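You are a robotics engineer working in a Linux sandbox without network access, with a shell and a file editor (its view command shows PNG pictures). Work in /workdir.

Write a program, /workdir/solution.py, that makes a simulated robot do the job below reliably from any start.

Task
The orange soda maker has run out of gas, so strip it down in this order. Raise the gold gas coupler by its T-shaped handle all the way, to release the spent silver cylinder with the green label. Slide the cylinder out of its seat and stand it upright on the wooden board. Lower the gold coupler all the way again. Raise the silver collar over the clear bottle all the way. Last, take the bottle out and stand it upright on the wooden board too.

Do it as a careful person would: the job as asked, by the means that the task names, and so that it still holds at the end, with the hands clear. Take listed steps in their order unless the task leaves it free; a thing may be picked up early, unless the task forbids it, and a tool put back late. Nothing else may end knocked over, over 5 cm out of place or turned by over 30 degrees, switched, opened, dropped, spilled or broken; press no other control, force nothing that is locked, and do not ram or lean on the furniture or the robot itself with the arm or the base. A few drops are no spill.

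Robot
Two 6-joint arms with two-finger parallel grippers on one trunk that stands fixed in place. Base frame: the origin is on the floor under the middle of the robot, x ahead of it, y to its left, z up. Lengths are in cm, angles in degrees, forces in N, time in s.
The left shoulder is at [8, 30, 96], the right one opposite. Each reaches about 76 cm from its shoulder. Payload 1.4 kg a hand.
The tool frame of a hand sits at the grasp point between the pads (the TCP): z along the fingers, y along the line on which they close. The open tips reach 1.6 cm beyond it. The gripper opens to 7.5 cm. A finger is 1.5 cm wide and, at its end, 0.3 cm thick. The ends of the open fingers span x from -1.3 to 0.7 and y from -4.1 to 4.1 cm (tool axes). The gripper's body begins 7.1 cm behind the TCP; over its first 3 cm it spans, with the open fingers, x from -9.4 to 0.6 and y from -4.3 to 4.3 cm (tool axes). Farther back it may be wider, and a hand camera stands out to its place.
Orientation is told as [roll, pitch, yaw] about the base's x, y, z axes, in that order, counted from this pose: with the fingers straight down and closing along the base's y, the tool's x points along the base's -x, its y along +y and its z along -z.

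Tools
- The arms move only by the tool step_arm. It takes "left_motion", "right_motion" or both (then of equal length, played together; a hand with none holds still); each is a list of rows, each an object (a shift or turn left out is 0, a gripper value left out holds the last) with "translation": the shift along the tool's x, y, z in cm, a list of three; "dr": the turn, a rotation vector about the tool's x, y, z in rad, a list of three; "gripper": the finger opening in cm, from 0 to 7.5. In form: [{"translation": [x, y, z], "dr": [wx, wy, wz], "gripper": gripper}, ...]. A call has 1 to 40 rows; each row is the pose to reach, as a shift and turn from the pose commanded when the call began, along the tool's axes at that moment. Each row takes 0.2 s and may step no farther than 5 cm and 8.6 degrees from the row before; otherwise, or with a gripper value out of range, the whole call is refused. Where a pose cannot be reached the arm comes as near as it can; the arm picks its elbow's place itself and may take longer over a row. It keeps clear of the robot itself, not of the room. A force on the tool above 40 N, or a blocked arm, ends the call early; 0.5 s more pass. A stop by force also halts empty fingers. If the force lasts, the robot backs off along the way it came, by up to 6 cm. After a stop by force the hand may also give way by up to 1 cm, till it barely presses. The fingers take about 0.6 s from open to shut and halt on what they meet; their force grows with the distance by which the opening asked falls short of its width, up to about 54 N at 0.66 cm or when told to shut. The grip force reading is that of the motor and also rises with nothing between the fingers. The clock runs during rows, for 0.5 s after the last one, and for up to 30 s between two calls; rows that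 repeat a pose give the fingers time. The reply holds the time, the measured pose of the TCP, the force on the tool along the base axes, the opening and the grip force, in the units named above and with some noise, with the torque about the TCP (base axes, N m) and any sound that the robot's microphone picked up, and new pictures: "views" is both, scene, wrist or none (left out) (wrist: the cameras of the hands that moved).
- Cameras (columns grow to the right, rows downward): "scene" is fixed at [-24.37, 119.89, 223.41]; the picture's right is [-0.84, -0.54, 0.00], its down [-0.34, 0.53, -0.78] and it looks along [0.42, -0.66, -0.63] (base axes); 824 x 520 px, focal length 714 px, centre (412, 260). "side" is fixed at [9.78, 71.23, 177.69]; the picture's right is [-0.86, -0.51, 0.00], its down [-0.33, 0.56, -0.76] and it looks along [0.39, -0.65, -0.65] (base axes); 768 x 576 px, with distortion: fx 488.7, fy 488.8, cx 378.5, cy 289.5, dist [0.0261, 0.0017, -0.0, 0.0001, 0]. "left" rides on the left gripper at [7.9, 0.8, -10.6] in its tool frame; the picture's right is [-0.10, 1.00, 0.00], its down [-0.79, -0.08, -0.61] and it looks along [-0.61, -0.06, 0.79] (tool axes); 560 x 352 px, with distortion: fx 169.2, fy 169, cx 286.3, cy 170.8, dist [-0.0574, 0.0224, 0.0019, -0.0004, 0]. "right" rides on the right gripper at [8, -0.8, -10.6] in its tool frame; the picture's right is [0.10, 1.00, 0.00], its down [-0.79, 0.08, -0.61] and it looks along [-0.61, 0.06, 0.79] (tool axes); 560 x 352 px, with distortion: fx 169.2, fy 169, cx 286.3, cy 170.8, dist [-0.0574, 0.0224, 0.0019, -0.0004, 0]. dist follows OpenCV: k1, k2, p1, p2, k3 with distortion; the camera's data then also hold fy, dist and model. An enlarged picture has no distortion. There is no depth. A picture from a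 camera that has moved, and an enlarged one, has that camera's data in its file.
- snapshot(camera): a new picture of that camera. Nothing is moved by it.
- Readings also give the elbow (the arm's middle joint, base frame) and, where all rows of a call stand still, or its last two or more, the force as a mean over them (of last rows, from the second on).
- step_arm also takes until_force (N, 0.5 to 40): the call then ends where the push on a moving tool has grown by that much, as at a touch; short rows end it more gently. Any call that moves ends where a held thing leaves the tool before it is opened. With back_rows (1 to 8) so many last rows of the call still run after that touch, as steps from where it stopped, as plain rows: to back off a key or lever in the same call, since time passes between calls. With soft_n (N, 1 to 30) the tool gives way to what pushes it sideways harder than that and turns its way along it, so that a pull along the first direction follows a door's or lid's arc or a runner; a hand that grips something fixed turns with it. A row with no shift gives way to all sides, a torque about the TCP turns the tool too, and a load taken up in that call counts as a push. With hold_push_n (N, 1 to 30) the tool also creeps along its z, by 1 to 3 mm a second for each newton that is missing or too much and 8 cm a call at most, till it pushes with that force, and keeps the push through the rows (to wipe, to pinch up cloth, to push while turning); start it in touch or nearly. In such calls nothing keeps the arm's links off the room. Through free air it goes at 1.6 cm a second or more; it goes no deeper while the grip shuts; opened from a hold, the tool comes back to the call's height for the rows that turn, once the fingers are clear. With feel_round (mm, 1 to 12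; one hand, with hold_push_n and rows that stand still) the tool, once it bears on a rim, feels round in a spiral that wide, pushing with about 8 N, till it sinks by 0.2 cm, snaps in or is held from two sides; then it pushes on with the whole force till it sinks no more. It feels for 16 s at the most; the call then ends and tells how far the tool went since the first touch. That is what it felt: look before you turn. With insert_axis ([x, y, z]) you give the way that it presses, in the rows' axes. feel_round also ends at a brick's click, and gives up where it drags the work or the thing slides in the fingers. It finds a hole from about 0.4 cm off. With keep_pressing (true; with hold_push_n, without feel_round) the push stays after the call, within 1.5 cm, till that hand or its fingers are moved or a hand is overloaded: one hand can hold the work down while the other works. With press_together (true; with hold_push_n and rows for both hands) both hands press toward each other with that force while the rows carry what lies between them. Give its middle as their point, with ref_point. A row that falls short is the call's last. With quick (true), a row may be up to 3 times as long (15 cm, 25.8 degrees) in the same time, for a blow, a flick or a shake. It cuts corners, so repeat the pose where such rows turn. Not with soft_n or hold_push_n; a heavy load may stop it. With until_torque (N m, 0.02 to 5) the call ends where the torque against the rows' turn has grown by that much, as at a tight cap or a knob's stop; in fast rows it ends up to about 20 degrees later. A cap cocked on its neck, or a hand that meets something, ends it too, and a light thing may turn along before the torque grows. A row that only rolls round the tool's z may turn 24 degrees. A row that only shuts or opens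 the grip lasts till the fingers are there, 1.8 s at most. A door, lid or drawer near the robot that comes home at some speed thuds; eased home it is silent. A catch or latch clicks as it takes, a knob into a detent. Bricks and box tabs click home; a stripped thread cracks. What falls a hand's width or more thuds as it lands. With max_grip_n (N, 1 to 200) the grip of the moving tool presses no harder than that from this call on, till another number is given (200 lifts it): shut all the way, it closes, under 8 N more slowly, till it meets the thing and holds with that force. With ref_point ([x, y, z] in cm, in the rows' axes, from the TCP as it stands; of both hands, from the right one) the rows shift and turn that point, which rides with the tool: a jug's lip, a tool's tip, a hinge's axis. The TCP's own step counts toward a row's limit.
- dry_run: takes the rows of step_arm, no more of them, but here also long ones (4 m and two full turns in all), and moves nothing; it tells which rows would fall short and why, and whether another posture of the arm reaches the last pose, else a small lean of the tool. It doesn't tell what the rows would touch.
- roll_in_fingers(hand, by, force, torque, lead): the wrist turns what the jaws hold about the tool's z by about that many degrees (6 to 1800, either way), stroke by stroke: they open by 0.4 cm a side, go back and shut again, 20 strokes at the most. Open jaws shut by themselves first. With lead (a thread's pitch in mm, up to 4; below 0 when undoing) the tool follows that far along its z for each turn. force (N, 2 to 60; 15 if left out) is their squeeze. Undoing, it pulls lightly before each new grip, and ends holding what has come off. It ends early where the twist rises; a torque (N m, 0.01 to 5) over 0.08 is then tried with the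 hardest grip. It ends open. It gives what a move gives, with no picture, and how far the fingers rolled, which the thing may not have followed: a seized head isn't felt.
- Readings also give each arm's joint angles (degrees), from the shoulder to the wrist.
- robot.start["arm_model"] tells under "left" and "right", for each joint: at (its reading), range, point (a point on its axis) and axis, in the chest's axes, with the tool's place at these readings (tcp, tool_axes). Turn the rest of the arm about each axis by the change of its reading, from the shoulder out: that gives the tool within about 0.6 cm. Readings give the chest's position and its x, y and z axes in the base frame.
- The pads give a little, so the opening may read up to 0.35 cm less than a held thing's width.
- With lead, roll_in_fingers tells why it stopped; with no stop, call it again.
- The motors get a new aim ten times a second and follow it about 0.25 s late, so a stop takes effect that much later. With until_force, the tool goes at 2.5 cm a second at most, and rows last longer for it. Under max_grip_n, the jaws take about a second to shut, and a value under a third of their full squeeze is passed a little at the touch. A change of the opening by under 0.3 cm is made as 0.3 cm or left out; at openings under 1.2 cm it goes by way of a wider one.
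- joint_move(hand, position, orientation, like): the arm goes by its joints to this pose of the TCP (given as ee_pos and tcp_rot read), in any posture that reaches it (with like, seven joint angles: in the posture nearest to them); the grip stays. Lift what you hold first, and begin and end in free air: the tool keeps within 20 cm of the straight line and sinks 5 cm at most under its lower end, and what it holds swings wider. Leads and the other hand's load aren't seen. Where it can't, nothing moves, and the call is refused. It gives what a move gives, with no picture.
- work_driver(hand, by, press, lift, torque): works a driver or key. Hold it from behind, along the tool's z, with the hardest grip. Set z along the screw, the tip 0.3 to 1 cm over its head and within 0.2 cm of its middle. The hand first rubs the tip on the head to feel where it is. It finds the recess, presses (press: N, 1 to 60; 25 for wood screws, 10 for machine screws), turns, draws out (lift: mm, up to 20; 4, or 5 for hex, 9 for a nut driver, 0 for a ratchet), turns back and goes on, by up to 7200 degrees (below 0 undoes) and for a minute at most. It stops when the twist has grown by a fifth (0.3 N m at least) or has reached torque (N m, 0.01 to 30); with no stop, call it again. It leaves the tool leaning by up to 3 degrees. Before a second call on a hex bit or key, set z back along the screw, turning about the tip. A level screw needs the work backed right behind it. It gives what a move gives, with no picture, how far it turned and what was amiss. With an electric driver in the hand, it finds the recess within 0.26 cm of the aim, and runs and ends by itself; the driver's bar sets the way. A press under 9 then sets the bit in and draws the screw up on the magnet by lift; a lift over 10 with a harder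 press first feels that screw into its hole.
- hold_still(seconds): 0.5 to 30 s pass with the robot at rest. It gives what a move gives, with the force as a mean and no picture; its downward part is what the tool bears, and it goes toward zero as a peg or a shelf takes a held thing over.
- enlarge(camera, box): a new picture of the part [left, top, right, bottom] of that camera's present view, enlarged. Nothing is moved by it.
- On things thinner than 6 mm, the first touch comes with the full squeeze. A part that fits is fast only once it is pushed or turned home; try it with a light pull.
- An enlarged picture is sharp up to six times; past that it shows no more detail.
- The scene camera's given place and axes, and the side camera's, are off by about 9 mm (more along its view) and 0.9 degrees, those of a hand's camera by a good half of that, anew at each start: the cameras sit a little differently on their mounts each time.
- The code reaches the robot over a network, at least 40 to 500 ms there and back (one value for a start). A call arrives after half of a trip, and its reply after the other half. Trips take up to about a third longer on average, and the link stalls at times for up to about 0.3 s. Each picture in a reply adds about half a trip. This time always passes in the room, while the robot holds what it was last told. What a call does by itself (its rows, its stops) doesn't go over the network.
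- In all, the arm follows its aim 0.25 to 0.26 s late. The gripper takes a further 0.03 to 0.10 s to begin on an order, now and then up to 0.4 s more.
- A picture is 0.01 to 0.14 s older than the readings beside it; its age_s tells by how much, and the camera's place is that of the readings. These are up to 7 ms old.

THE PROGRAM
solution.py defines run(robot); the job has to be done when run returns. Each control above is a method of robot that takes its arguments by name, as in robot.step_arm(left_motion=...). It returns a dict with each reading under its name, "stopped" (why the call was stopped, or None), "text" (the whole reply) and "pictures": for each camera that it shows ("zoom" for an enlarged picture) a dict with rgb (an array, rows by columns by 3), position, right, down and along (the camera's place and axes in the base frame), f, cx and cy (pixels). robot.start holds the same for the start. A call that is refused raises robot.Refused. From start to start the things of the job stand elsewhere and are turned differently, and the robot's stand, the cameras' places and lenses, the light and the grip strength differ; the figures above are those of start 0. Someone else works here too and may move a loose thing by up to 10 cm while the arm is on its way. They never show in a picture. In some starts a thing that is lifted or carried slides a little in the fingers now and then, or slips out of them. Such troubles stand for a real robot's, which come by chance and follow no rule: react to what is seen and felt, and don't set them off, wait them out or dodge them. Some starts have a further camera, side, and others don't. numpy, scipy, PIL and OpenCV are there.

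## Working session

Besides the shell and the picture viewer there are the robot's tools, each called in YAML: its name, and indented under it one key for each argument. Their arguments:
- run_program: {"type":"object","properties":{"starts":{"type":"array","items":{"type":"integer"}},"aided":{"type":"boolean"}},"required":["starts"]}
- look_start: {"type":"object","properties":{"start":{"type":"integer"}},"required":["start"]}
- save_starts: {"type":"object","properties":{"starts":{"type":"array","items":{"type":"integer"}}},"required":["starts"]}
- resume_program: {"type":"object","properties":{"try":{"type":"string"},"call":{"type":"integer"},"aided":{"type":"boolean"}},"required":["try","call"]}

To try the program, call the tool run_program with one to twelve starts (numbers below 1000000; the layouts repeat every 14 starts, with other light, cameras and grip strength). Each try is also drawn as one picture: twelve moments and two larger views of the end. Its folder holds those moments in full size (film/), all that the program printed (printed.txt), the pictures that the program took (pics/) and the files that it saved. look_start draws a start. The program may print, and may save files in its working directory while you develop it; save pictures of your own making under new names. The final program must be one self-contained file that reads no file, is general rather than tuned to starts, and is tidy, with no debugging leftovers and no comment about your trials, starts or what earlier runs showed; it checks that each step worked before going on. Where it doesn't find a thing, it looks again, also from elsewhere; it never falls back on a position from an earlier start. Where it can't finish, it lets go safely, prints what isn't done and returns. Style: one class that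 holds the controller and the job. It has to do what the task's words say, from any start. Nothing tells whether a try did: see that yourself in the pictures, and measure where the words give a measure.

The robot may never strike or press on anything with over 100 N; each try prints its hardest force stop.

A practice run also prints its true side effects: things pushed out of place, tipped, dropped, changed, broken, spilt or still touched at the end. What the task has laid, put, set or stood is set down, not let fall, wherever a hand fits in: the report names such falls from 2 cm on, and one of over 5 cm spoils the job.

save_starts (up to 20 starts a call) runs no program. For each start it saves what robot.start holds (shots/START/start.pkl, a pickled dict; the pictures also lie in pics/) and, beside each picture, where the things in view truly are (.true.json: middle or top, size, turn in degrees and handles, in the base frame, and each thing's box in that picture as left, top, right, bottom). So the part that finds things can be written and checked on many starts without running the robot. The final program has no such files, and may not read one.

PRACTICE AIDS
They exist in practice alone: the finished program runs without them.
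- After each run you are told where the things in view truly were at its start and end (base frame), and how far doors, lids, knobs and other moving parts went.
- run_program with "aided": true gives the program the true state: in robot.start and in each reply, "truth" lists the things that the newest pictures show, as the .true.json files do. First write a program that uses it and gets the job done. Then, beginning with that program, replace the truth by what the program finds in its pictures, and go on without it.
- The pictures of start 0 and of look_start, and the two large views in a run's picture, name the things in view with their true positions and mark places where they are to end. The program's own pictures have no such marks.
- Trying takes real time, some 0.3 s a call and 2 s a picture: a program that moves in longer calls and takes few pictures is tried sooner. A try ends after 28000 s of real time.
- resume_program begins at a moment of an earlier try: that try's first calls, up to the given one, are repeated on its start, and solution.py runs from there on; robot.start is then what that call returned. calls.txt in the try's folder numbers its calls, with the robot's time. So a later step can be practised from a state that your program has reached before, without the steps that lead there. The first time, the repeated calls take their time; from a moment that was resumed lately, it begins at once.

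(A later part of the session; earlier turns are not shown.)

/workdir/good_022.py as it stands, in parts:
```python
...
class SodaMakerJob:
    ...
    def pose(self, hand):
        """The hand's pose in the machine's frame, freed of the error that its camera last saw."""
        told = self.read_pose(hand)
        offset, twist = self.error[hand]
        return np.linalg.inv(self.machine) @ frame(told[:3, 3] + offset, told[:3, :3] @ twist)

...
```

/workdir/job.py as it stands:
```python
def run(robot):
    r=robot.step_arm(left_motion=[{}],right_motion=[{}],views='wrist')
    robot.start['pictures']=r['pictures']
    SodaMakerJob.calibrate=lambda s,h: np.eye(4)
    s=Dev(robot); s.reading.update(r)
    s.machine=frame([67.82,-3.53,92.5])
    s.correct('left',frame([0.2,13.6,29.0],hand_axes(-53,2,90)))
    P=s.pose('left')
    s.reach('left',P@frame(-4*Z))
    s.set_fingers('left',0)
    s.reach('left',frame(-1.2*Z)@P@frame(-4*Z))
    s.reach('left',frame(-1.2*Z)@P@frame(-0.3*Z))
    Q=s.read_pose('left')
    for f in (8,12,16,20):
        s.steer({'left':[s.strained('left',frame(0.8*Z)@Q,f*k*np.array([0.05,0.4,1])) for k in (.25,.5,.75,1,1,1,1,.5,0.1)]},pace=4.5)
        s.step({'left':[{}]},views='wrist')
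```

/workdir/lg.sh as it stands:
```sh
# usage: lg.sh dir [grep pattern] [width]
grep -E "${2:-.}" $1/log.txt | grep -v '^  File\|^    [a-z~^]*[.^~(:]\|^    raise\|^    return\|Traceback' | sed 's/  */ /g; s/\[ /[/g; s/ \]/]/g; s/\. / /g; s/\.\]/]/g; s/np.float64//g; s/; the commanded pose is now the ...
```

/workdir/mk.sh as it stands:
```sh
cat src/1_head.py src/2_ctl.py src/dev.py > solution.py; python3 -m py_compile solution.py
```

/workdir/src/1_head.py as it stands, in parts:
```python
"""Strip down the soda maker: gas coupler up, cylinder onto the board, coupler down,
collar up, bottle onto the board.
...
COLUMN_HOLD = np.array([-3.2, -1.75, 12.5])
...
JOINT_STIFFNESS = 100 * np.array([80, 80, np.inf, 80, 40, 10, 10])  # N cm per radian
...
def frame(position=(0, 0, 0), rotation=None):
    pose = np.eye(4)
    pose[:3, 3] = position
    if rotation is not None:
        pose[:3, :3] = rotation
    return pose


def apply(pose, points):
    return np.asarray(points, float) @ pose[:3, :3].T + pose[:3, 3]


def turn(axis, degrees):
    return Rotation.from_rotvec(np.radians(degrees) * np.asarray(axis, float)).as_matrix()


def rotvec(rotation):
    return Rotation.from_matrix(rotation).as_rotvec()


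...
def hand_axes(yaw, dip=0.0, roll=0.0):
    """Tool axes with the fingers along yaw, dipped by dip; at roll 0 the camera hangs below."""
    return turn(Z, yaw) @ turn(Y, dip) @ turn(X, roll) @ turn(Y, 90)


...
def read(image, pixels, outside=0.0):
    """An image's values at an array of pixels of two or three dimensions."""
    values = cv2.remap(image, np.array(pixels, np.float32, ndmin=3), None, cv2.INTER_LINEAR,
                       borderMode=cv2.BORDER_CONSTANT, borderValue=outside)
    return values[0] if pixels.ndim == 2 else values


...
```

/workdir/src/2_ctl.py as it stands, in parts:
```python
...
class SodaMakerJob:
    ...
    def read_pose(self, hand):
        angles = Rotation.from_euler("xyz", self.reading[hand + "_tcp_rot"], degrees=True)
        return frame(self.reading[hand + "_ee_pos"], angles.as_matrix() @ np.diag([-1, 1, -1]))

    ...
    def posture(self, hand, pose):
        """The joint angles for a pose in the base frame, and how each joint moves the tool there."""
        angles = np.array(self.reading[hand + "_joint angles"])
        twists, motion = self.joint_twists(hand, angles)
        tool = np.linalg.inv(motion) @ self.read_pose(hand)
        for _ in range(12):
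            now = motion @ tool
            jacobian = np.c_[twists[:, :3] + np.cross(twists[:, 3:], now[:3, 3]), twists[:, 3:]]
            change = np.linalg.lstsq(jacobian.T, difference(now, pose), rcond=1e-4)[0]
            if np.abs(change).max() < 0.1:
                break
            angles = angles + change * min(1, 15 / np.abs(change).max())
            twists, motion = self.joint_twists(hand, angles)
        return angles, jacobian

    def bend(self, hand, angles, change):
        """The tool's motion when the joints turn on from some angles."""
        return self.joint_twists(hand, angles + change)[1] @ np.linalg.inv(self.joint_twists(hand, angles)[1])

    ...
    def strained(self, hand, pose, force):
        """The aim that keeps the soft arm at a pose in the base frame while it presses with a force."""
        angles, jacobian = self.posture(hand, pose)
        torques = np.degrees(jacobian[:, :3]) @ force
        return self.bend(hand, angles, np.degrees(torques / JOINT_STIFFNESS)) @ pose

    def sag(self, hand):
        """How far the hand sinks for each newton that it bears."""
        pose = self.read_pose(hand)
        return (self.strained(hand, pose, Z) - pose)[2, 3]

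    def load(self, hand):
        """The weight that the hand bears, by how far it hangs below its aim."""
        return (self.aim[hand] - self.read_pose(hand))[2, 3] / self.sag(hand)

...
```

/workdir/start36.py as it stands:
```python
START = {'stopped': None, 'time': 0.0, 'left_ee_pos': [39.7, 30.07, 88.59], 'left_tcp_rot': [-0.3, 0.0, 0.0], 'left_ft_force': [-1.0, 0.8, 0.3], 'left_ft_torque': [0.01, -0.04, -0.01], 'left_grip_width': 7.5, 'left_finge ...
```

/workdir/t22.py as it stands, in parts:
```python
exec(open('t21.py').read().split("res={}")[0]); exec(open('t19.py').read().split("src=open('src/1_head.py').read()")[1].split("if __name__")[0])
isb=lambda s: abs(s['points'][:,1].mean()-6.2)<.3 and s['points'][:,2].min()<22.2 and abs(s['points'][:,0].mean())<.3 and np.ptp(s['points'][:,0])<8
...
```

```bash
cd /workdir && sh lg.sh runs/035_start64 '^1(4[5-9]|5[0-9]|60) |>> drive' 330; echo; sh lg.sh runs/034_start52 'as far as' 420;  sh lg.sh runs/034_start36 'as far as' 420; grep -n "as far as" runs/036_start*/log.txt runs/038_start1/log.txt | cut -c1-330 | head -12
```

```text
>> drive right coupler 5.2 left @29
>> drive right coupler 0.0 @108
145 262s l n5 [0.1 13 25.5] [-68 0 90] lag [0.2 -0.4 -0.4] F[-14 5 -4] w3.55 | m[63.6 -14.3]t0 y-7 cp -0.0 col 4.5 cyl[-2.8 38.5 2.2]t0 bot[0 6.3 1.5]t0
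146 263s l n1 [0.2 13 25.2] [-68 0 90] lag [0.2 -0.3 -0.1] F[-7 3 1] w1.18 | m[63.6 -14.3]t0 y-7 cp -0.0 col 4.5 cyl[-2.8 38.5 2.2]t0 bot[0 6.3 1.5]t0
>> drive left collar 4.5 right @146
147 266s l n11 [0.4 13.4 25.3] [-68 0 90] lag [-0.1 0.9 2.5] F[8 -2 0] w1.18 | m[63.7 -14.3]t0 y-7 cp -0.0 col 4.49 cyl[-2.9 38.5 2.2]t0 bot[0 6.3 1.5]t0
147 266s r n11 [-3 -2.2 12.3] [-1 -1 0] lag [-0.5 -1.1 -3.5] F[-4 0 3] w5.31 | m[63.7 -14.3]t0 y-7 cp -0.0 col 4.49 cyl[-2.9 38.5 2.2]t0 bot[0 6.3 1.5]t0
148 269s l n11 [0.3 13.5 25.4] [-67 0 90] lag [0 0.8 2.6] F[7 -3 0] w1.18 | m[63.7 -14.2]t0 y-7 cp -0.0 col 4.49 cyl[-2.9 38.4 2.2]t0 bot[-0.1 6.2 1.5]t0
148 269s r n11 [-3.1 -2.1 12.4] [-1 -1 0] lag [-0.5 -1.2 -3.6] F[-2 0 1] w5.28 | m[63.7 -14.2]t0 y-7 cp -0.0 col 4.49 cyl[-2.9 38.4 2.2]t0 bot[-0.1 6.2 1.5]t0
149 272s l n11 [0.3 13.5 25.4] [-67 1 90] lag [-0 0.7 2.6] F[12 -4 1] w1.18 | m[63.7 -14.1]t0 y-7 cp -0.0 col 4.45 cyl[-2.9 38.3 2.2]t0 bot[-0 6.1 1.5]t0
149 272s r n11 [-3 -2.1 12.3] [0 -2 0] lag [-0.5 -1.3 -3.5] F[-1 2 0] w5.28 | m[63.7 -14.1]t0 y-7 cp -0.0 col 4.45 cyl[-2.9 38.3 2.2]t0 bot[-0 6.1 1.5]t0
150 275s l n11 [0.4 13.7 25.9] [-67 0 90] lag [-0.1 0.6 2.1] F[-5 0 -4] w1.18 | m[63.7 -14.1]t0 y-7 cp -0.0 col 3.83 cyl[-2.9 38.3 2.2]t0 bot[0 6.3 1.7]t0
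150 275s r n11 [-3 -2 12.3] [0 -3 0] lag [-0.6 -1.4 -3.5] F[-3 1 0] w5.28 | m[63.7 -14.1]t0 y-7 cp -0.0 col 3.83 cyl[-2.9 38.3 2.2]t0 bot[0 6.3 1.7]t0
151 278s l n12 [0.3 13.7 27] [-67 0 90] lag [-0.1 0.6 1.6] F[8 -3 2] w1.18 | m[63.7 -14]t0 y-7 cp -0.0 col 2.78 cyl[-2.9 38.2 2.2]t0 bot[0 6.3 1.7]t0
151 278s r n12 [-3 -1.9 12.4] [0 -2 0] lag [-0.6 -1.4 -3.6] F[0 1 0] w5.31 | m[63.7 -14]t0 y-7 cp -0.0 col 2.78 cyl[-2.9 38.2 2.2]t0 bot[0 6.3 1.7]t0
152 281s l n12 [0.2 13.9 27.9] [-66 0 90] lag [-0.1 0.5 1.7] F[10 -4 1] w1.18 | m[63.7 -13.8]t0 y-7 cp -0.0 col 1.92 cyl[-2.9 38 2.2]t0 bot[-0 6.1 1.5]t0
152 281s r n12 [-3 -1.8 12.3] [0 -2 0] lag [-0.5 -1.6 -3.5] F[-10 -3 0] w5.31 | m[63.7 -13.8]t0 y-7 cp -0.0 col 1.92 cyl[-2.9 38 2.2]t0 bot[-0 6.1 1.5]t0
153 285s l n19 [-0.1 14.1 29.7] [-66 0 90] lag [0.1 0.2 0.8] F[-9 3 -3] w1.18 | m[63.6 -13.5]t0 y-6 cp -0.0 col 0.0 cyl[-2.1 37.8 2.2]t0 bot[0.1 6.1 1.5]t0
153 285s r n19 [-3.1 -1.5 12.3] [0 -2 0] lag [-0.5 -1.8 -3.5] F[2 2 0] w5.28 | m[63.6 -13.5]t0 y-6 cp -0.0 col 0.0 cyl[-2.1 37.8 2.2]t0 bot[0.1 6.1 1.5]t0
154 287s l n19 [0.2 13.9 28.8] [-67 3 89] lag [-0.2 0.5 3.4] F[7 -2 0] w1.22 !! stopped in row 5 (right hand): the arm was blocked ['left hand out of reach, approached as far as the arm can: row 4 (row 4: the arm is stretched; short by 1.3 cm and 2.0 degrees)'] | m[63.7 -13.8]t0 y-7 cp -0.0 col -0.0 cyl[-2.9 38 2.1]t0 bot[-0.1 6
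154 287s r n19 [-3.1 -1.6 12.5] [0 -3 0] lag [-0.5 -1.8 -3.7] F[-1 2 0] w5.28 !! stopped in row 5 (right hand): the arm was blocked ['left hand out of reach, approached as far as the arm can: row 4 (row 4: the arm is stretched; short by 1.3 cm and 2.0 degrees)'] | m[63.7 -13.8]t0 y-7 cp -0.0 col -0.0 cyl[-2.9 38 2.1]t0 bot[-0.1 
155 290s l n20 [-0.6 14.6 30.1] [-65 2 90] lag [0.6 -0.3 1.3] F[10 -5 2] w1.22 !! stopped in row 11 (left hand): the arm was blocked | m[63.5 -13.1]t0 y-4 cp -0.0 col -0.0 cyl[-0.6 37.4 2.1]t0 bot[-0 6.1 1.6]t0
155 290s r n20 [-3.3 -1.2 12.4] [2 -5 0] lag [-0.4 -2.1 -3.6] F[-1 1 0] w5.31 !! stopped in row 11 (left hand): the arm was blocked | m[63.5 -13.1]t0 y-4 cp -0.0 col -0.0 cyl[-0.6 37.4 2.1]t0 bot[-0 6.1 1.6]t0
156 293s l n20 [-0.7 14.7 30] [-65 3 90] lag [0.6 -0.4 2.7] F[-3 0 -6] w1.25 !! stopped in row 10 (left hand): the force on the tool passed its limit at 40 N (the readings are from after the stop) | m[63.5 -13]t0 y-4 cp -0.0 col -0.0 cyl[-0.6 37.3 2.1]t0 bot[-0 6.2 1.6]t0
156 293s r n20 [-3.3 -1.1 12.4] [2 -4 0] lag [-0.4 -2.3 -3.6] F[-1 0 0] w5.31 !! stopped in row 10 (left hand): the force on the tool passed its limit at 40 N (the readings are from after the stop) | m[63.5 -13]t0 y-4 cp -0.0 col -0.0 cyl[-0.6 37.3 2.1]t0 bot[-0 6.2 1.6]t0
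157 294s l n1 [-0.6 14.7 29.8] [-65 3 90] lag [-0.1 0 0.2] F[7 -2 3] w1.22 | m[63.5 -13]t1 y-4 cp -0.0 col -0.0 cyl[-0.6 37.3 2.1]t0 bot[-0 6.2 1.6]t1
157 294s r n1 [-3.3 -1.1 12.4] [2 -4 0] lag [-0 0 -0] F[0 0 0] w5.28 | m[63.5 -13]t1 y-4 cp -0.0 col -0.0 cyl[-0.6 37.3 2.1]t0 bot[-0 6.2 1.6]t1
158 294s l n1 [-0.4 14.8 29.7] [-64 3 90] lag [-0.4 -0.1 0.3] F[0 0 -2] w3.04 | m[63.4 -13]t0 y-4 cp -0.0 col 0.0 cyl[-0.5 37.4 2.2]t0 bot[0.1 6.2 1.7]t0
159 297s l n8 [-9.5 20.4 31] [-64 2 91] lag [-0.6 0.1 -0.4] F[6 -2 3] w3.04 | m[63.4 -12.9]t0 y-4 cp -0.0 col 0.0 cyl[-0.5 37.3 2.2]t0 bot[-0 6.1 1.7]t0
160 298s r n1 [-3.4 -1.4 11.9] [1 -3 0] lag [0.1 0.3 0.5] F[-2 0 0] w7.20 | m[63.4 -12.9]t0 y-4 cp -0.0 col 0.0 cyl[-0.5 37.3 2.2]t0 bot[-0 6.1 1.5]t0

165 400s l n12 [0.1 13.8 29.2] [-66 3 90] lag [-0.1 0.5 3.1] F[-10 2 -6] w1.25 !! stopped in row 6 (left hand): the arm was blocked ['left hand out of reach, approached as far as the arm can: row 5 (row 5: the arm is stretched; short by 3.0 cm and 4.0 degrees)'] | m[68.9 -4.1]t0 y-1 cp -0.0 col -0.0 cyl[-2.6 37 2.2]t0 bot[-0.1 6.2 1.7]t0
165 400s r n12 [-2.9 -1.7 12.3] [0 -4 0] lag [-0.2 -1.6 -4.1] F[2 2 1] w5.30 !! stopped in row 6 (left hand): the arm was blocked ['left hand out of reach, approached as far as the arm can: row 5 (row 5: the arm is stretched; short by 3.0 cm and 4.0 degrees)'] | m[68.9 -4.1]t0 y-1 cp -0.0 col -0.0 cyl[-2.6 37 2.2]t0 bot[-0.1 6.2 1.7]t0
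157 363s l n11 [0.3 13.3 25.1] [-67 2 89] lag [-0.3 0.9 3.5] F[2 -3 -7] w1.23 !! ['left hand out of reach, approached as far as the arm can: row 3 (row 3: the arm is stretched; short by 1.0 cm and 1.0 degrees)'] | m[63.2 -15.4]t0 y-11 cp -0.0 col 4.49 cyl[-5.1 37.1 2.1]t0 bot[0.1 6.2 1.6]t0
157 363s r n11 [-2.9 -2.2 12.4] [-1 -1 0] lag [-0.5 -1 -3.4] F[0 4 9] w5.31 !! ['left hand out of reach, approached as far as the arm can: row 3 (row 3: the arm is stretched; short by 1.0 cm and 1.0 degrees)'] | m[63.2 -15.4]t0 y-11 cp -0.0 col 4.49 cyl[-5.1 37.1 2.1]t0 bot[0.1 6.2 1.6]t0
165 389s l n20 [-0.8 13.7 27.2] [-68 2 90] lag [0.6 0.3 2.6] F[-2 0 -3] w1.23 !! stopped in row 4 (right hand): the arm was blocked ['left hand out of reach, approached as far as the arm can: row 3 (row 3: the arm is stretched; short by 3.1 cm and 4.0 degrees)'] | m[63.6 -14.9]t1 y-9 cp -0.0 col 3.66 cyl[-4.1 36.7 2]t0 bot[-0.3 6.4 1.6]t1
165 389s r n20 [-2.7 -1.5 12.8] [1 -4 0] lag [-0.9 -1.6 -3.8] F[0 1 0] w5.28 !! stopped in row 4 (right hand): the arm was blocked ['left hand out of reach, approached as far as the arm can: row 3 (row 3: the arm is stretched; short by 3.1 cm and 4.0 degrees)'] | m[63.6 -14.9]t1 y-9 cp -0.0 col 3.66 cyl[-4.1 36.7 2]t0 bot[-0.3 6.4 1.6]t1
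166 391s l n20 [-0.2 13.7 25.7] [-68 2 88] lag [0.1 0.4 4.1] F[6 -3 -1] w1.23 !! stopped in row 4 (right hand): the arm was blocked ['left hand out of reach, approached as far as the arm can: row 3 (row 3: the arm is stretched; short by 2.3 cm and 3.0 degrees)'] | m[63.5 -14.8]t1 y-9 cp -0.0 col 3.66 cyl[-4 36.6 2.1]t0 bot[-0.3 6.3 1.7]t1
166 391s r n20 [-2.8 -1.5 12.7] [1 -4 0] lag [-0.8 -1.6 -3.6] F[1 0 0] w5.28 !! stopped in row 4 (right hand): the arm was blocked ['left hand out of reach, approached as far as the arm can: row 3 (row 3: the arm is stretched; short by 2.3 cm and 3.0 degrees)'] | m[63.5 -14.8]t1 y-9 cp -0.0 col 3.66 cyl[-4 36.6 2.1]t0 bot[-0.3 6.3 1.7]t1
171 403s l n20 [-0.4 14 25.4] [-68 3 87] lag [0.2 0.1 4.6] F[8 -2 -1] w1.23 !! stopped in row 4 (right hand): the arm was blocked ['left hand out of reach, approached as far as the arm can: row 3 (row 3: the arm is stretched; short by 2.5 cm and 3.0 degrees)'] | m[63.6 -14.5]t1 y-8 cp -0.0 col 2.93 cyl[-3.4 36.4 2.1]t0 bot[-0.3 6.4 1.7]t1
171 403s r n20 [-2.7 -1.2 12.7] [2 -4 0] lag [-0.9 -1.9 -3.7] F[0 2 -1] w5.28 !! stopped in row 4 (right hand): the arm was blocked ['left hand out of reach, approached as far as the arm can: row 3 (row 3: the arm is stretched; short by 2.5 cm and 3.0 degrees)'] | m[63.6 -14.5]t1 y-8 cp -0.0 col 2.93 cyl[-3.4 36.4 2.1]t0 bot[-0.3 6.4 1.7]t1
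173 411s l n20 [-0.8 14.2 27.7] [-67 1 88] lag [0.4 -0.1 2.1] F[4 -1 -2] w1.17 !! stopped in row 19 (left hand): the arm was blocked ['left hand out of reach, approached as far as the arm can: row 18 (row 18: the arm is stretched; short by 2.1 cm and 3.0 degrees)'] | m[63.4 -14.5]t0 y-8 cp -0.0 col 0.0 cyl[-3.2 36.4 2.2]t0 bot[-0.2 6.4 1.5]t0
173 411s r n20 [-2.9 -1.2 12.5] [1 -4 0] lag [-0.8 -1.9 -3.5] F[1 0 1] w5.28 !! stopped in row 19 (left hand): the arm was blocked ['left hand out of reach, approached as far as the arm can: row 18 (row 18: the arm is stretched; short by 2.1 cm and 3.0 degrees)'] | m[63.4 -14.5]t0 y-8 cp -0.0 col 0.0 cyl[-3.2 36.4 2.2]t0 bot[-0.2 6.4 1.5]t0
208 487s l n2 [0.1 13.3 29.8] [-68 -1 91] lag [-0.5 -0.9 0.8] F[-3 3 -1] w3.57 !! ['left hand out of reach, approached as far as the arm can: row 2 (row 2: the arm is stretched; short by 0.9 cm and 1.0 degrees)'] | m[63.5 -14.5]t0 y-8 cp -0.0 col 0.1 cyl[-3.3 36.4 2.2]t0 bot[-0.2 6.4 1.5]t0
247 562s l n20 [-0.5 13.9 30.2] [-65 2 90] lag [0.2 0.1 1.9] F[-4 0 -5] w1.23 !! stopped in row 6 (left hand): the arm was blocked ['left hand out of reach, approached as far as the arm can: row 5 (row 5: the arm is stretched; short by 1.1 cm and 1.0 degrees)'] | m[63.4 -14]t0 y-7 cp -0.0 col 0.29 cyl[-2.5 36 2.1]t0 bot[-0.2 6.4 1.6]t0
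247 562s r n20 [-3.1 -1.6 12.5] [1 -5 0] lag [-0.4 -1.6 -3.6] F[0 1 -1] w5.28 !! stopped in row 6 (left hand): the arm was blocked ['left hand out of reach, approached as far as the arm can: row 5 (row 5: the arm is stretched; short by 1.1 cm and 1.0 degrees)'] | m[63.4 -14]t0 y-7 cp -0.0 col 0.29 cyl[-2.5 36 2.1]t0 bot[-0.2 6.4 1.6]t0
248 565s l n20 [-0.1 13.9 29.7] [-66 1 90] lag [-0.3 0.1 3] F[8 -2 -1] w1.20 !! stopped in row 4 (right hand): the arm was blocked ['left hand out of reach, approached as far as the arm can: row 3 (row 3: the arm is stretched; short by 2.3 cm and 3.0 degrees)'] | m[63.6 -13.9]t0 y-7 cp -0.0 col 0.29 cyl[-2.7 35.8 2.2]t0 bot[-0.3 6.3 1.7]t0
248 565s r n20 [-3 -1.5 12.5] [1 -4 0] lag [-0.5 -1.7 -3.6] F[1 3 0] w5.28 !! stopped in row 4 (right hand): the arm was blocked ['left hand out of reach, approached as far as the arm can: row 3 (row 3: the arm is stretched; short by 2.3 cm and 3.0 degrees)'] | m[63.6 -13.9]t0 y-7 cp -0.0 col 0.29 cyl[-2.7 35.8 2.2]t0 bot[-0.3 6.3 1.7]t0
249 567s l n20 [-0.4 14.1 29.4] [-64 3 89] lag [0.1 -0.2 2.9] F[-6 1 -7] w1.26 !! stopped in row 6 (left hand): the arm was blocked ['left hand out of reach, approached as far as the arm can: row 5 (row 5: the arm is stretched; short by 2.0 cm and 3.0 degrees)'] | m[63.3 -13.6]t0 y-6 cp -0.0 col -0.0 cyl[-1.7 35.6 2.2]t0 bot[-0.2 6.4 1.7]t0
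249 567s r n20 [-3.3 -1.3 12.4] [2 -5 0] lag [-0.3 -1.9 -3.5] F[-2 0 0] w5.28 !! stopped in row 6 (left hand): the arm was blocked ['left hand out of reach, approached as far as the arm can: row 5 (row 5: the arm is stretched; short by 2.0 cm and 3.0 degrees)'] | m[63.3 -13.6]t0 y-6 cp -0.0 col -0.0 cyl[-1.7 35.6 2.2]t0 bot[-0.2 6.4 1.7]t0
runs/036_start0/log.txt:159:59 191s l n22 [-22.2  29.7  21.1] [-32  27   0] lag [  6.4 -13.5  -1. ] F[-4  6 -3] w7.50 !!  ['left hand out of reach, approached as far as the arm can: row 18 (row 18: the arm is stretched; short by 3.1 cm and 1.0 degrees)'] | m[63. -4.]t0 y0 cp -0.0 col 4.5 cyl[ 0.  -8.5  1.6]t0 bot[0.  6.2 1.5]t0
runs/036_start0/log.txt:279:121 350s l n20 [-20.3  22.2  21.4] [-30  26   0] lag [ 2.5 -6.8 -0.8] F[-3  5 -2] w7.50 !!  ['left hand out of reach, approached as far as the arm can: row 18 (row 18: the arm is stretched; short by 1.3 cm and 0.0 degrees)'] | m[62.8 -4.5]t0 y-2 cp 5.2 col 4.5 cyl[-0.  -8.5  1.6]t0 bot[-0.   6.2  1.5]
runs/036_start0/log.txt:284:126 366s r n14 [-30.1  -9.8  22.3] [17 29  0] lag [12.1 -4.8 -2.2] F[-4  2 -2] w7.50 !!  ["right hand out of reach, approached as far as the arm can: row 10 (row 10: the arm can't take that pose from this posture; short by 1.8 cm and 2.0 degrees)"] | m[62.8 -4.5]t0 y-2 cp 5.2 col 4.5 cyl[-0.  -8.5  1.
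runs/036_start1/log.txt:28:9 28s l n25 [-22.9  38.8  18.5] [-33  28  -4] lag [  9.  -22.1  -2.1] F[-2  3  0] w7.50 !!  ['left hand out of reach, approached as far as the arm can: row 17 (row 17: the arm is stretched; short by 0.6 cm and 0.0 degrees)'] | m[58. -9.]t0 y0 cp -0.0 col 4.5 cyl[ 0.  -8.5  1.6]t0 bot[0.  6.2 1.5]t0
runs/036_start1/log.txt:33:14 44s r n15 [-31.4  -2.9  21.8] [18 31  1] lag [ 14.6 -12.6  -1.6] F[ 2 -2  3] w7.50 !!  ['right hand out of reach, approached as far as the arm can: row 9 (row 9: joint 4 at its end (1 is at the shoulder); short by 1.8 cm and 1.0 degrees)'] | m[58. -9.]t0 y0 cp -0.0 col 4.5 cyl[ 0.  -8.5  1.6]t0 bot[
runs/036_start1/log.txt:163:65 214s l n25 [-22.5  37.4  21.7] [-31  28   0] lag [  7.7 -21.3  -1.6] F[-1  4  0] w7.50 !!  ['left hand out of reach, approached as far as the arm can: row 18 (row 18: the arm is stretched; short by 2.1 cm and 0.0 degrees)'] | m[58.1 -9.1]t0 y0 cp -0.0 col 4.5 cyl[-0.1 -8.5  1.6]t0 bot[-0.1  6.3  1.
runs/036_start1/log.txt:193:77 255s l n24 [-22.1  34.1  21.7] [-31  28   0] lag [  6.5 -18.2  -1.5] F[-2  5 -2] w7.50 !!  ['left hand out of reach, approached as far as the arm can: row 18 (row 18: the arm is stretched; short by 1.6 cm and 0.0 degrees)'] | m[58.1 -9.1]t0 y0 cp -0.0 col 4.5 cyl[-0.1 -8.5  1.6]t0 bot[-0.1  6.3  1.
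runs/036_start1/log.txt:255:101 338s l n22 [-28.9  25.6  21.2] [-25  28   0] lag [  6.4 -11.8  -1. ] F[-2  3  0] w7.50 !!  ['left hand out of reach, approached as far as the arm can: row 18 (row 18: the arm is stretched; short by 1.1 cm and 0.0 degrees)'] | m[58.3 -9.2]t0 y0 cp -0.0 col 4.5 cyl[ 0.  -8.5  1.6]t0 bot[0.5 5.1 1.5]
runs/036_start1/log.txt:317:125 419s l n23 [-21.7  31.   21.6] [-31  27   0] lag [  5.4 -15.4  -1.4] F[-3  4 -1] w7.50 !!  ['left hand out of reach, approached as far as the arm can: row 18 (row 18: the arm is stretched; short by 1.4 cm and 0.0 degrees)'] | m[58.3 -9.2]t0 y0 cp -0.0 col 4.5 cyl[ 0.  -8.5  1.6]t0 bot[0.2 5.5 1.5]
runs/036_start1/log.txt:347:137 460s l n23 [-29.2  26.8  21. ] [-24  28   0] lag [  6.7 -12.9  -0.8] F[-2  3 -1] w7.50 !!  ['left hand out of reach, approached as far as the arm can: row 19 (row 19: the arm is stretched; short by 2.7 cm and 1.0 degrees)'] | m[58.5 -9.2]t0 y-1 cp -0.0 col 4.5 cyl[-0.1 -8.5  1.6]t0 bot[0.9 5.2 1.7
runs/036_start1/log.txt:446:176 588s l n5 [-15.2   1.8  14.9] [-23  19  -1] lag [ 1.   0.2 -0.7] F[-6  6 -1] w7.17 !!  ['left hand out of reach, approached as far as the arm can: row 5 (row 5: the arm is stretched; short by 0.6 cm and 1.0 degrees)'] | m[58.6 -9.3]t0 y-1 cp -0.0 col 4.5 cyl[-0.1 -8.5  1.6]t0 bot[0.9 5.2 1.5]t0
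runs/036_start1/log.txt:510:201 670s l n20 [-22.6  19.8  21.3] [-24  26   2] lag [ 1.3 -4.9 -1.2] F[-1  4  4] w7.50 !!  ['left hand out of reach, approached as far as the arm can: row 20 (row 20: the arm is stretched; short by 3.2 cm and 1.0 degrees)'] | m[59.3 -9.9]t0 y-2 cp -0.0 col 4.5 cyl[-0.  -8.5  1.6]t0 bot[0.8 5.2 1.5]t0
```

```bash
cd /workdir && cat > t38.py <<'EOF'
import pickle, numpy as np, json, glob
exec(open('src/1_head.py').read())
def span(pose, side):
    wrist = apply(pose, [-4.3,0,-16.7]) - np.array([6,30*side,96-4.09])
    outward = wrist*[1,1,0]/np.linalg.norm(wrist[:2])
    pointing = (pose[:3,2]@outward)*outward + pose[2,2]*Z
    return np.linalg.norm(wrist - 7.4*pointing/np.linalg.norm(pointing) - 2.0*outward - 4.1*Z)
for s in range(14):
    f=glob.glob('shots/%d/**/*scene*.true.json'%s, recursive=True)
    T=json.load(open(f[0])); T=T if isinstance(T,list) else T['things']
    m=[t for t in T if t['name']=='soda maker'][0]
    M=frame(np.array(m['centre'])-18.5*Z, turn(Z,m['yaw']-180))
    print(s, np.round(M[:3,3],1), round(m['yaw']%360-180), 'collar', [round(span(M@frame([0,12.9,29.8],hand_axes(y,0,90)),1),1) for y in (-68,-62,-56,-50,-44)],
      'coupler', [round(span(M@frame([-4.4,-8.5,35],hand_axes(y,0,-90)),-1),1) for y in (55,49,43)],
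      'colL', [round(span(M@frame(COLUMN_HOLD,hand_axes(-y)),1),1) for y in (0,5,10,15,20)], 'colR', round(span(M@frame(COLUMN_HOLD,hand_axes(0)),-1),1),
      'bottle', round(span(M@frame([0,6.2,22.8],hand_axes(-10,-12)),1),1))
EOF
python3 t38.py; grep -n "68\|-35" src/2_ctl_v*.py src/2_ctl_old.py job.py job_009.py good_022.py | grep -i "collar\|hand_axes" | head
```

```text
0 [63. -4. 91.] 0 collar [np.float64(45.3), np.float64(44.3), np.float64(43.5), np.float64(42.9), np.float64(42.4)] coupler [np.float64(42.8), np.float64(42.3), np.float64(41.8)] colL [np.float64(43.7), np.float64(42.8), np.float64(42.0), np.float64(41.4), np.float64(40.9)] colR 36.9 bottle 41.5
1 [58. -9. 91.] 0 collar [np.float64(42.2), np.float64(41.4), np.float64(40.8), np.float64(40.3), np.float64(40.1)] coupler [np.float64(39.1), np.float64(38.5), np.float64(38.0)] colL [np.float64(44.1), np.float64(43.0), np.float64(42.1), np.float64(41.3), np.float64(40.6)] colR 30.4 bottle 40.4
2 [63. -9. 91.] 0 collar [np.float64(46.2), np.float64(45.3), np.float64(44.6), np.float64(44.1), np.float64(43.8)] coupler [np.float64(42.5), np.float64(41.8), np.float64(41.2)] colL [np.float64(47.2), np.float64(46.2), np.float64(45.3), np.float64(44.6), np.float64(44.0)] colR 34.5 bottle 44.0
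3 [63. -9. 91.] 0 collar [np.float64(46.2), np.float64(45.3), np.float64(44.6), np.float64(44.1), np.float64(43.8)] coupler [np.float64(42.5), np.float64(41.8), np.float64(41.2)] colL [np.float64(47.2), np.float64(46.2), np.float64(45.3), np.float64(44.6), np.float64(44.0)] colR 34.5 bottle 44.0
4 [68. -4. 91.] 0 collar [np.float64(49.5), np.float64(48.5), np.float64(47.6), np.float64(46.9), np.float64(46.4)] coupler [np.float64(46.5), np.float64(45.8), np.float64(45.4)] colL [np.float64(47.3), np.float64(46.5), np.float64(45.7), np.float64(45.2), np.float64(44.7)] colR 40.9 bottle 45.5
5 [63. -4. 91.] 0 collar [np.float64(45.3), np.float64(44.3), np.float64(43.5), np.float64(42.9), np.float64(42.4)] coupler [np.float64(42.8), np.float64(42.3), np.float64(41.8)] colL [np.float64(43.7), np.float64(42.8), np.float64(42.0), np.float64(41.4), np.float64(40.9)] colR 36.9 bottle 41.5
6 [63. -9. 91.] 0 collar [np.float64(46.2), np.float64(45.3), np.float64(44.6), np.float64(44.1), np.float64(43.8)] coupler [np.float64(42.5), np.float64(41.8), np.float64(41.2)] colL [np.float64(47.2), np.float64(46.2), np.float64(45.3), np.float64(44.6), np.float64(44.0)] colR 34.5 bottle 44.0
7 [63. -9. 91.] 0 collar [np.float64(46.2), np.float64(45.3), np.float64(44.6), np.float64(44.1), np.float64(43.8)] coupler [np.float64(42.5), np.float64(41.8), np.float64(41.2)] colL [np.float64(47.2), np.float64(46.2), np.float64(45.3), np.float64(44.6), np.float64(44.0)] colR 34.5 bottle 44.0
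8 [ 63. -14.  91.] 0 collar [np.float64(47.4), np.float64(46.7), np.float64(46.1), np.float64(45.8), np.float64(45.6)] coupler [np.float64(42.6), np.float64(41.8), np.float64(41.1)] colL [np.float64(50.9), np.float64(49.8), np.float64(48.9), np.float64(48.1), np.float64(47.4)] colR 32.6 bottle 47.0
9 [53. -9. 91.] 0 collar [np.float64(38.4), np.float64(37.7), np.float64(37.2), np.float64(36.9), np.float64(36.7)] coupler [np.float64(36.1), np.float64(35.6), np.float64(35.2)] colL [np.float64(41.3), np.float64(40.1), np.float64(39.1), np.float64(38.2), np.float64(37.4)] colR 26.6 bottle 37.1
10 [68. -4. 91.] 0 collar [np.float64(49.5), np.float64(48.5), np.float64(47.6), np.float64(46.9), np.float64(46.4)] coupler [np.float64(46.5), np.float64(45.8), np.float64(45.4)] colL [np.float64(47.3), np.float64(46.5), np.float64(45.7), np.float64(45.2), np.float64(44.7)] colR 40.9 bottle 45.5
11 [63. -4. 91.] 0 collar [np.float64(45.3), np.float64(44.3), np.float64(43.5), np.float64(42.9), np.float64(42.4)] coupler [np.float64(42.8), np.float64(42.3), np.float64(41.8)] colL [np.float64(43.7), np.float64(42.8), np.float64(42.0), np.float64(41.4), np.float64(40.9)] colR 36.9 bottle 41.5
12 [63. -9. 91.] 0 collar [np.float64(46.2), np.float64(45.3), np.float64(44.6), np.float64(44.1), np.float64(43.8)] coupler [np.float64(42.5), np.float64(41.8), np.float64(41.2)] colL [np.float64(47.2), np.float64(46.2), np.float64(45.3), np.float64(44.6), np.float64(44.0)] colR 34.5 bottle 44.0
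13 [63. -9. 91.] 0 collar [np.float64(46.2), np.float64(45.3), np.float64(44.6), np.float64(44.1), np.float64(43.8)] coupler [np.float64(42.5), np.float64(41.8), np.float64(41.2)] colL [np.float64(47.2), np.float64(46.2), np.float64(45.3), np.float64(44.6), np.float64(44.0)] colR 34.5 bottle 44.0
src/2_ctl_v3.py:9:              "collar": ("left", frame([0.0, 12.9, 25.3], hand_axes(-68, 0, 90)), turn(Z, -35) @ X)}
src/2_ctl_v4.py:9:              "collar": ("left", frame([0.0, 12.9, 25.3], hand_axes(-68, 0, 90)), heading(-35))}
src/2_ctl_v5.py:9:              "collar": ("left", frame([0.0, 12.9, 25.3], hand_axes(-68, 0, 90)), heading(-35))}
src/2_ctl_v6.py:9:              "collar": ("left", frame([0.0, 12.9, 25.3], hand_axes(-68, 0, 90)), heading(-35))}
job_009.py:32:    s.travel(h,frame([-20,20,21],hand_axes(-35,25))); s.locate(h,2,3.5); s.locate(h)
good_022.py:415:              "collar": ("left", frame([0.0, 12.9, 25.3], hand_axes(-68, 0, 90)), turn(Z, -35) @ X)}
```

```bash
cd /workdir && ls runs/035_start64 | grep -v "^fit\|^board\|^thing" ; sed -n 150,158p runs/035_start64/calls.txt | cut -c1-600; grep -n "target\|err " runs/035_start64/log.txt | sed -n 1,40p | cut -c1-160
```

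```text
calls.txt
film
film.png
log.txt
pics
printed.txt
solution.py
150 274.9 s step_arm
151 277.9 s step_arm
152 280.9 s step_arm
153 285.4 s step_arm
154 287.4 s step_arm
155 290.1 s step_arm
156 292.8 s step_arm
157 293.5 s step_arm
158 294.5 s step_arm
43:   target [0. 0. 0.] err [ 0.1 -0.3  0.  -1.2 -1.9 -1.1  1.2  0.2 -1.8 -0.6]
47:   target [0. 0. 0.] err [ 0.1 -0.2  0.  -0.9 -1.4 -1.2  0.4  0.  -1.6 -0.4]
99:   target [ 0.  -8.5  1.6] err [-0.1 -0.3  0.  -0.6 -1.1  1.  -0.5 -0.6  0.  -0.6]
104:   target [ 0.  -8.5  1.6] err [-0.3 -0.5  0.  -1.2 -2.8  1.4  2.1 -0.7  0.1 -1.8]
149:   target [-11.7   6.5   0. ] err [ 0.  -0.4  0.  -0.4 -0.3  1.9  1.7 -1.2 -1.1  0. ]
153:   target [-11.4   6.6   0. ] err [ 0.  -0.5  0.  -0.7 -1.7  1.9  3.1 -1.3 -1.  -1.1]
191:   target [0.  0.  5.2] err [-0.2 -0.3  0.  -0.6 -0.4  1.2 -1.  -0.5  0.   0.1]
195:   target [0.  0.  5.2] err [-0.2 -0.2  0.  -0.5 -0.3  1.1 -1.1 -0.5 -0.2  0.1]
249:   target [0. 0. 0.] err [-0.1 -0.4  0.  -0.4 -0.1  1.7  1.7 -1.2 -1.3  0.1]
253:   target [0. 0. 0.] err [-0.1 -0.4  0.  -0.8 -1.1  1.8  3.4 -1.  -1.3 -0.5]
310:   target [-0.   6.2  1.6] err [-0.  -0.5  0.  -0.4 -0.5  2.   2.3 -1.7 -1.3 -0.2]
314:   target [0.  6.2 1.6] err [ 0.1 -0.5  0.  -0.5 -0.7  1.5  2.2 -1.4 -1.3 -0.3]
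```

```bash
cd /workdir && cat > t39.py <<'EOF'
import numpy as np
exec(open('src/1_head.py').read()); exec(open('src/2_ctl.py').read())
from start36 import START
np.set_printoptions(precision=1, suppress=True, linewidth=180)
class R: start=START
J=SodaMakerJob.__new__(SodaMakerJob); J.robot=R; J.reading=dict(START)
def span(pose, side):
    wrist = apply(pose, [-4.3,0,-16.7]) - np.array([6,30*side,96-4.09])
    outward = wrist*[1,1,0]/np.linalg.norm(wrist[:2])
    pointing = (pose[:3,2]@outward)*outward + pose[2,2]*Z
    return np.linalg.norm(wrist - 7.4*pointing/np.linalg.norm(pointing) - 2.0*outward - 4.1*Z)
def setpose(hand,pose):
    a,_=J.posture(hand,pose)
    for k in range(3):
        a,_=J.posture(hand,pose)
        m=J.bend(hand,np.array(J.reading[hand+'_joint angles']),a-np.array(J.reading[hand+'_joint angles']))@J.read_pose(hand)
        J.reading[hand+'_joint angles']=list(a); J.reading[hand+'_ee_pos']=m[:3,3]
        J.reading[hand+'_tcp_rot']=Rotation.from_matrix(m[:3,:3]@np.diag([-1,1,-1])).as_euler('xyz',degrees=True)
    return a
setpose('left',frame([40,30,110],hand_axes(0,30)))
setpose('left',frame([50,10,115],hand_axes(-40,0,50)))
for M in (frame([64.6,-12.3,91.5],turn(Z,-6)), frame([69.5,-3.5,91.5],turn(Z,-1)), frame([63,-4,91])):
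  for yaw in (-68,-60,-52,-44):
    base=M@frame([0,13.9,29.7],hand_axes(yaw,0,90)); a=setpose('left',base)
    lever=np.array([2.5,15.4,25.3]); pull=M[:3,:3]@(lever/lever[2])
    print(M[:2,3],yaw,a,'span %.1f'%span(base,1),'sag %.2f'%J.sag('left'))
    for f in (12,21,36):
        p=frame(1.5*Z)@base; aim=J.strained('left',p,f*pull); an,jac=J.posture('left',p)
        print('    ',f,'aim',(aim-base)[:3,3],np.degrees(rotvec(aim[:3,:3]@base[:3,:3].T)),'span %.1f'%span(aim,1),'joints',an+np.degrees(np.degrees(jac[:,:3])@(f*pull)/JOINT_STIFFNESS))
EOF
python3 t39.py
```

```text
[ 64.6 -12.3] -68 [ 15.   47.6  -0.   39.    3.4  31.  -90. ] span 50.4 sag 0.86
     12 aim [-1.1  5.5 11.6] [ -2.4 -14.9   8.9] span 51.4 joints [ 11.5  45.5  -0.   25.6   6.4  36.3 -93.1]
     21 aim [-3.6  9.6 19. ] [ -4.2 -26.   15.7] span 51.5 joints [  8.9  41.4  -0.   22.8   3.9  40.2 -95.3]
     36 aim [-10.5  16.3  30.4] [ -7.2 -44.1  27.1] span 51.6 joints [  4.6  34.6  -0.   18.2  -0.4  46.8 -99.2]
[ 64.6 -12.3] -60 [ 17.   41.4  -0.   49.9  -1.3  41.1 -90. ] span 49.1 sag 0.91
     12 aim [-1.2  5.9 12.4] [ -2.7 -15.2   9.6] span 50.3 joints [ 13.6  37.4  -0.   39.8  -0.4  47.  -93.1]
     21 aim [-3.8 10.5 20.3] [ -4.8 -26.4  17. ] span 50.6 joints [ 11.   33.3  -0.   36.8  -3.2  51.4 -95.3]
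     36 aim [-11.5  17.9  32.2] [ -8.7 -44.6  29.4] span 51.0 joints [  6.7  26.3  -0.   31.9  -7.8  58.8 -99.2]
[ 64.6 -12.3] -52 [ 19.4  37.5  -0.   56.5  -4.   51.4 -90. ] span 48.1 sag 0.95
     12 aim [-1.3  6.4 12.9] [ -3.1 -15.3  10.2] span 49.5 joints [ 15.9  32.9  -0.   47.1  -3.8  57.9 -93.1]
     21 aim [-4.2 11.4 21.1] [ -5.6 -26.4  18. ] span 49.8 joints [ 13.3  28.7  -0.   44.   -6.7  62.7 -95.4]
     36 aim [-12.6  19.6  33.2] [-10.4 -44.2  31.3] span 50.4 joints [  9.   21.7  -0.   38.9 -11.7  70.8 -99.2]
[ 64.6 -12.3] -44 [ 22.   35.2  -0.   60.2  -5.4  62.  -90. ] span 47.4 sag 0.98
     12 aim [-1.5  6.9 13.3] [ -3.5 -15.1  10.6] span 48.9 joints [ 18.6  30.3  -0.   51.1  -5.6  68.9 -93.1]
     21 aim [-4.6 12.3 21.6] [ -6.5 -25.9  18.9] span 49.3 joints [ 16.   26.1  -0.   48.   -8.7  74.  -95.4]
     36 aim [-13.6  21.2  33.6] [-12.2 -43.1  32.8] span 49.9 joints [ 11.6  18.9  -0.   42.7 -13.9  82.6 -99.2]
[69.5 -3.5] -68 [  6.   53.2  -0.   28.7   8.2  27.  -90. ] span 51.2 sag 0.83
     12 aim [-1.9  5.3 11.2] [ -0.3 -14.7   9.2] span 51.9 joints [  2.6  54.3  -0.    9.8  12.2  33.2 -91.7]
     21 aim [-4.7  9.1 18.3] [ -0.6 -25.7  16.2] span 51.8 joints [  0.   50.3  -0.    7.2   9.8  37.4 -94. ]
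     36 aim [-12.2  14.7  29.2] [ -1.2 -43.7  27.9] span 51.6 joints [ -4.4  43.6  -0.    2.9   5.7  44.3 -97.9]
[69.5 -3.5] -60 [  7.9  44.5  -0.   44.6   0.9  36.9 -90. ] span 49.8 sag 0.89
     12 aim [-1.9  5.6 12. ] [ -0.4 -15.2   9.6] span 50.9 joints [  4.4  41.1  -0.   33.4   2.6  42.9 -93.1]
     21 aim [-5.   9.7 19.7] [ -0.7 -26.5  17. ] span 51.1 joints [  1.8  37.1  -0.   30.6  -0.1  47.3 -95.3]
     36 aim [-13.2  15.9  31.4] [ -1.7 -44.9  29.3] span 51.4 joints [ -2.6  30.3  -0.   25.8  -4.6  54.7 -99.2]
[69.5 -3.5] -52 [ 10.2  39.6  -0.   53.   -2.6  47.2 -90. ] span 48.7 sag 0.94
     12 aim [-2.   6.1 12.7] [ -0.7 -15.4  10.2] span 49.9 joints [  6.7  35.4  -0.   43.2  -2.   53.6 -93.1]
     21 aim [-5.4 10.6 20.7] [ -1.4 -26.8  18. ] span 50.3 joints [  4.   31.3  -0.   40.2  -4.9  58.5 -95.4]
     36 aim [-14.6  17.3  32.7] [ -3.3 -45.1  31.3] span 50.7 joints [ -0.4  24.4  -0.   35.1  -9.8  66.5 -99.2]
[69.5 -3.5] -44 [ 12.7  36.6  -0.   57.9  -4.5  57.7 -90. ] span 47.8 sag 0.98
     12 aim [-2.3  6.5 13.1] [ -1.1 -15.4  10.6] span 49.2 joints [  9.2  32.   -0.   48.6  -4.5  64.5 -93.1]
     21 aim [-6.  11.4 21.4] [ -2.3 -26.6  18.9] span 49.6 joints [  6.5  27.8  -0.   45.5  -7.6  69.7 -95.4]
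     36 aim [-15.9  18.7  33.4] [ -5.1 -44.6  32.8] span 50.2 joints [  2.2  20.8  -0.   40.3 -12.7  78.3 -99.2]
[63. -4.] -68 [  7.8  28.3  -0.   72.1 -10.4  29.8 -90. ] span 45.1 sag 0.77
     12 aim [-1.1  4.5 10.8] [ -0.5 -14.7   8.5] span 46.7 joints [  4.6  23.7  -0.   64.3 -10.1  35.  -93.1]
     21 aim [-3.3  7.8 17.6] [ -0.9 -25.5  15.1] span 47.3 joints [  2.2  20.1  -0.   61.5 -12.6  39.  -95.3]
     36 aim [-9.6 13.  28.4] [ -1.8 -43.4  26.1] span 48.1 joints [ -1.7  14.   -0.   56.7 -16.8  45.5 -99.2]
[63. -4.] -60 [ 10.   24.4  -0.   77.7 -12.2  40.  -90. ] span 43.8 sag 0.82
     12 aim [-1.2  4.9 11.4] [ -0.8 -15.    9.3] span 45.6 joints [  6.9  19.7  -0.   70.  -12.3  45.9 -93.1]
     21 aim [-3.7  8.7 18.7] [ -1.5 -25.9  16.4] span 46.2 joints [  4.5  15.9  -0.   67.  -15.1  50.4 -95.3]
     36 aim [-10.8  14.5  29.9] [ -3.2 -43.9  28.4] span 47.1 joints [  0.6   9.7  -0.   62.  -19.7  57.8 -99.2]
[63. -4.] -52 [ 12.7  21.6  -0.   81.7 -13.3  50.7 -90. ] span 42.8 sag 0.86
     12 aim [-1.4  5.4 11.9] [ -1.2 -15.    9.8] span 44.7 joints [  9.5  16.7  -0.   74.  -13.8  57.1 -93.1]
     21 aim [-4.2  9.5 19.5] [ -2.4 -26.   17.5] span 45.3 joints [  7.2  12.8  -0.   70.9 -16.8  62.  -95.4]
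     36 aim [-12.2  16.   30.9] [ -5.1 -43.7  30.4] span 46.4 joints [  3.2   6.5  -0.   65.7 -21.7  70.  -99.2]
[63. -4.] -44 [ 15.6  19.8  -0.   84.2 -14.   61.7 -90. ] span 42.2 sag 0.89
     12 aim [-1.7  5.8 12.3] [ -1.7 -14.9  10.3] span 44.1 joints [ 12.5  14.7  -0.   76.4 -14.7  68.5 -93.1]
     21 aim [-4.8 10.3 20. ] [ -3.4 -25.6  18.3] span 44.8 joints [ 10.1  10.8  -0.   73.2 -17.8  73.7 -95.4]
     36 aim [-13.3  17.5  31.2] [ -7.1 -42.7  31.9] span 45.9 joints [  6.2   4.4  -0.   67.9 -23.   82.2 -99.2]
```

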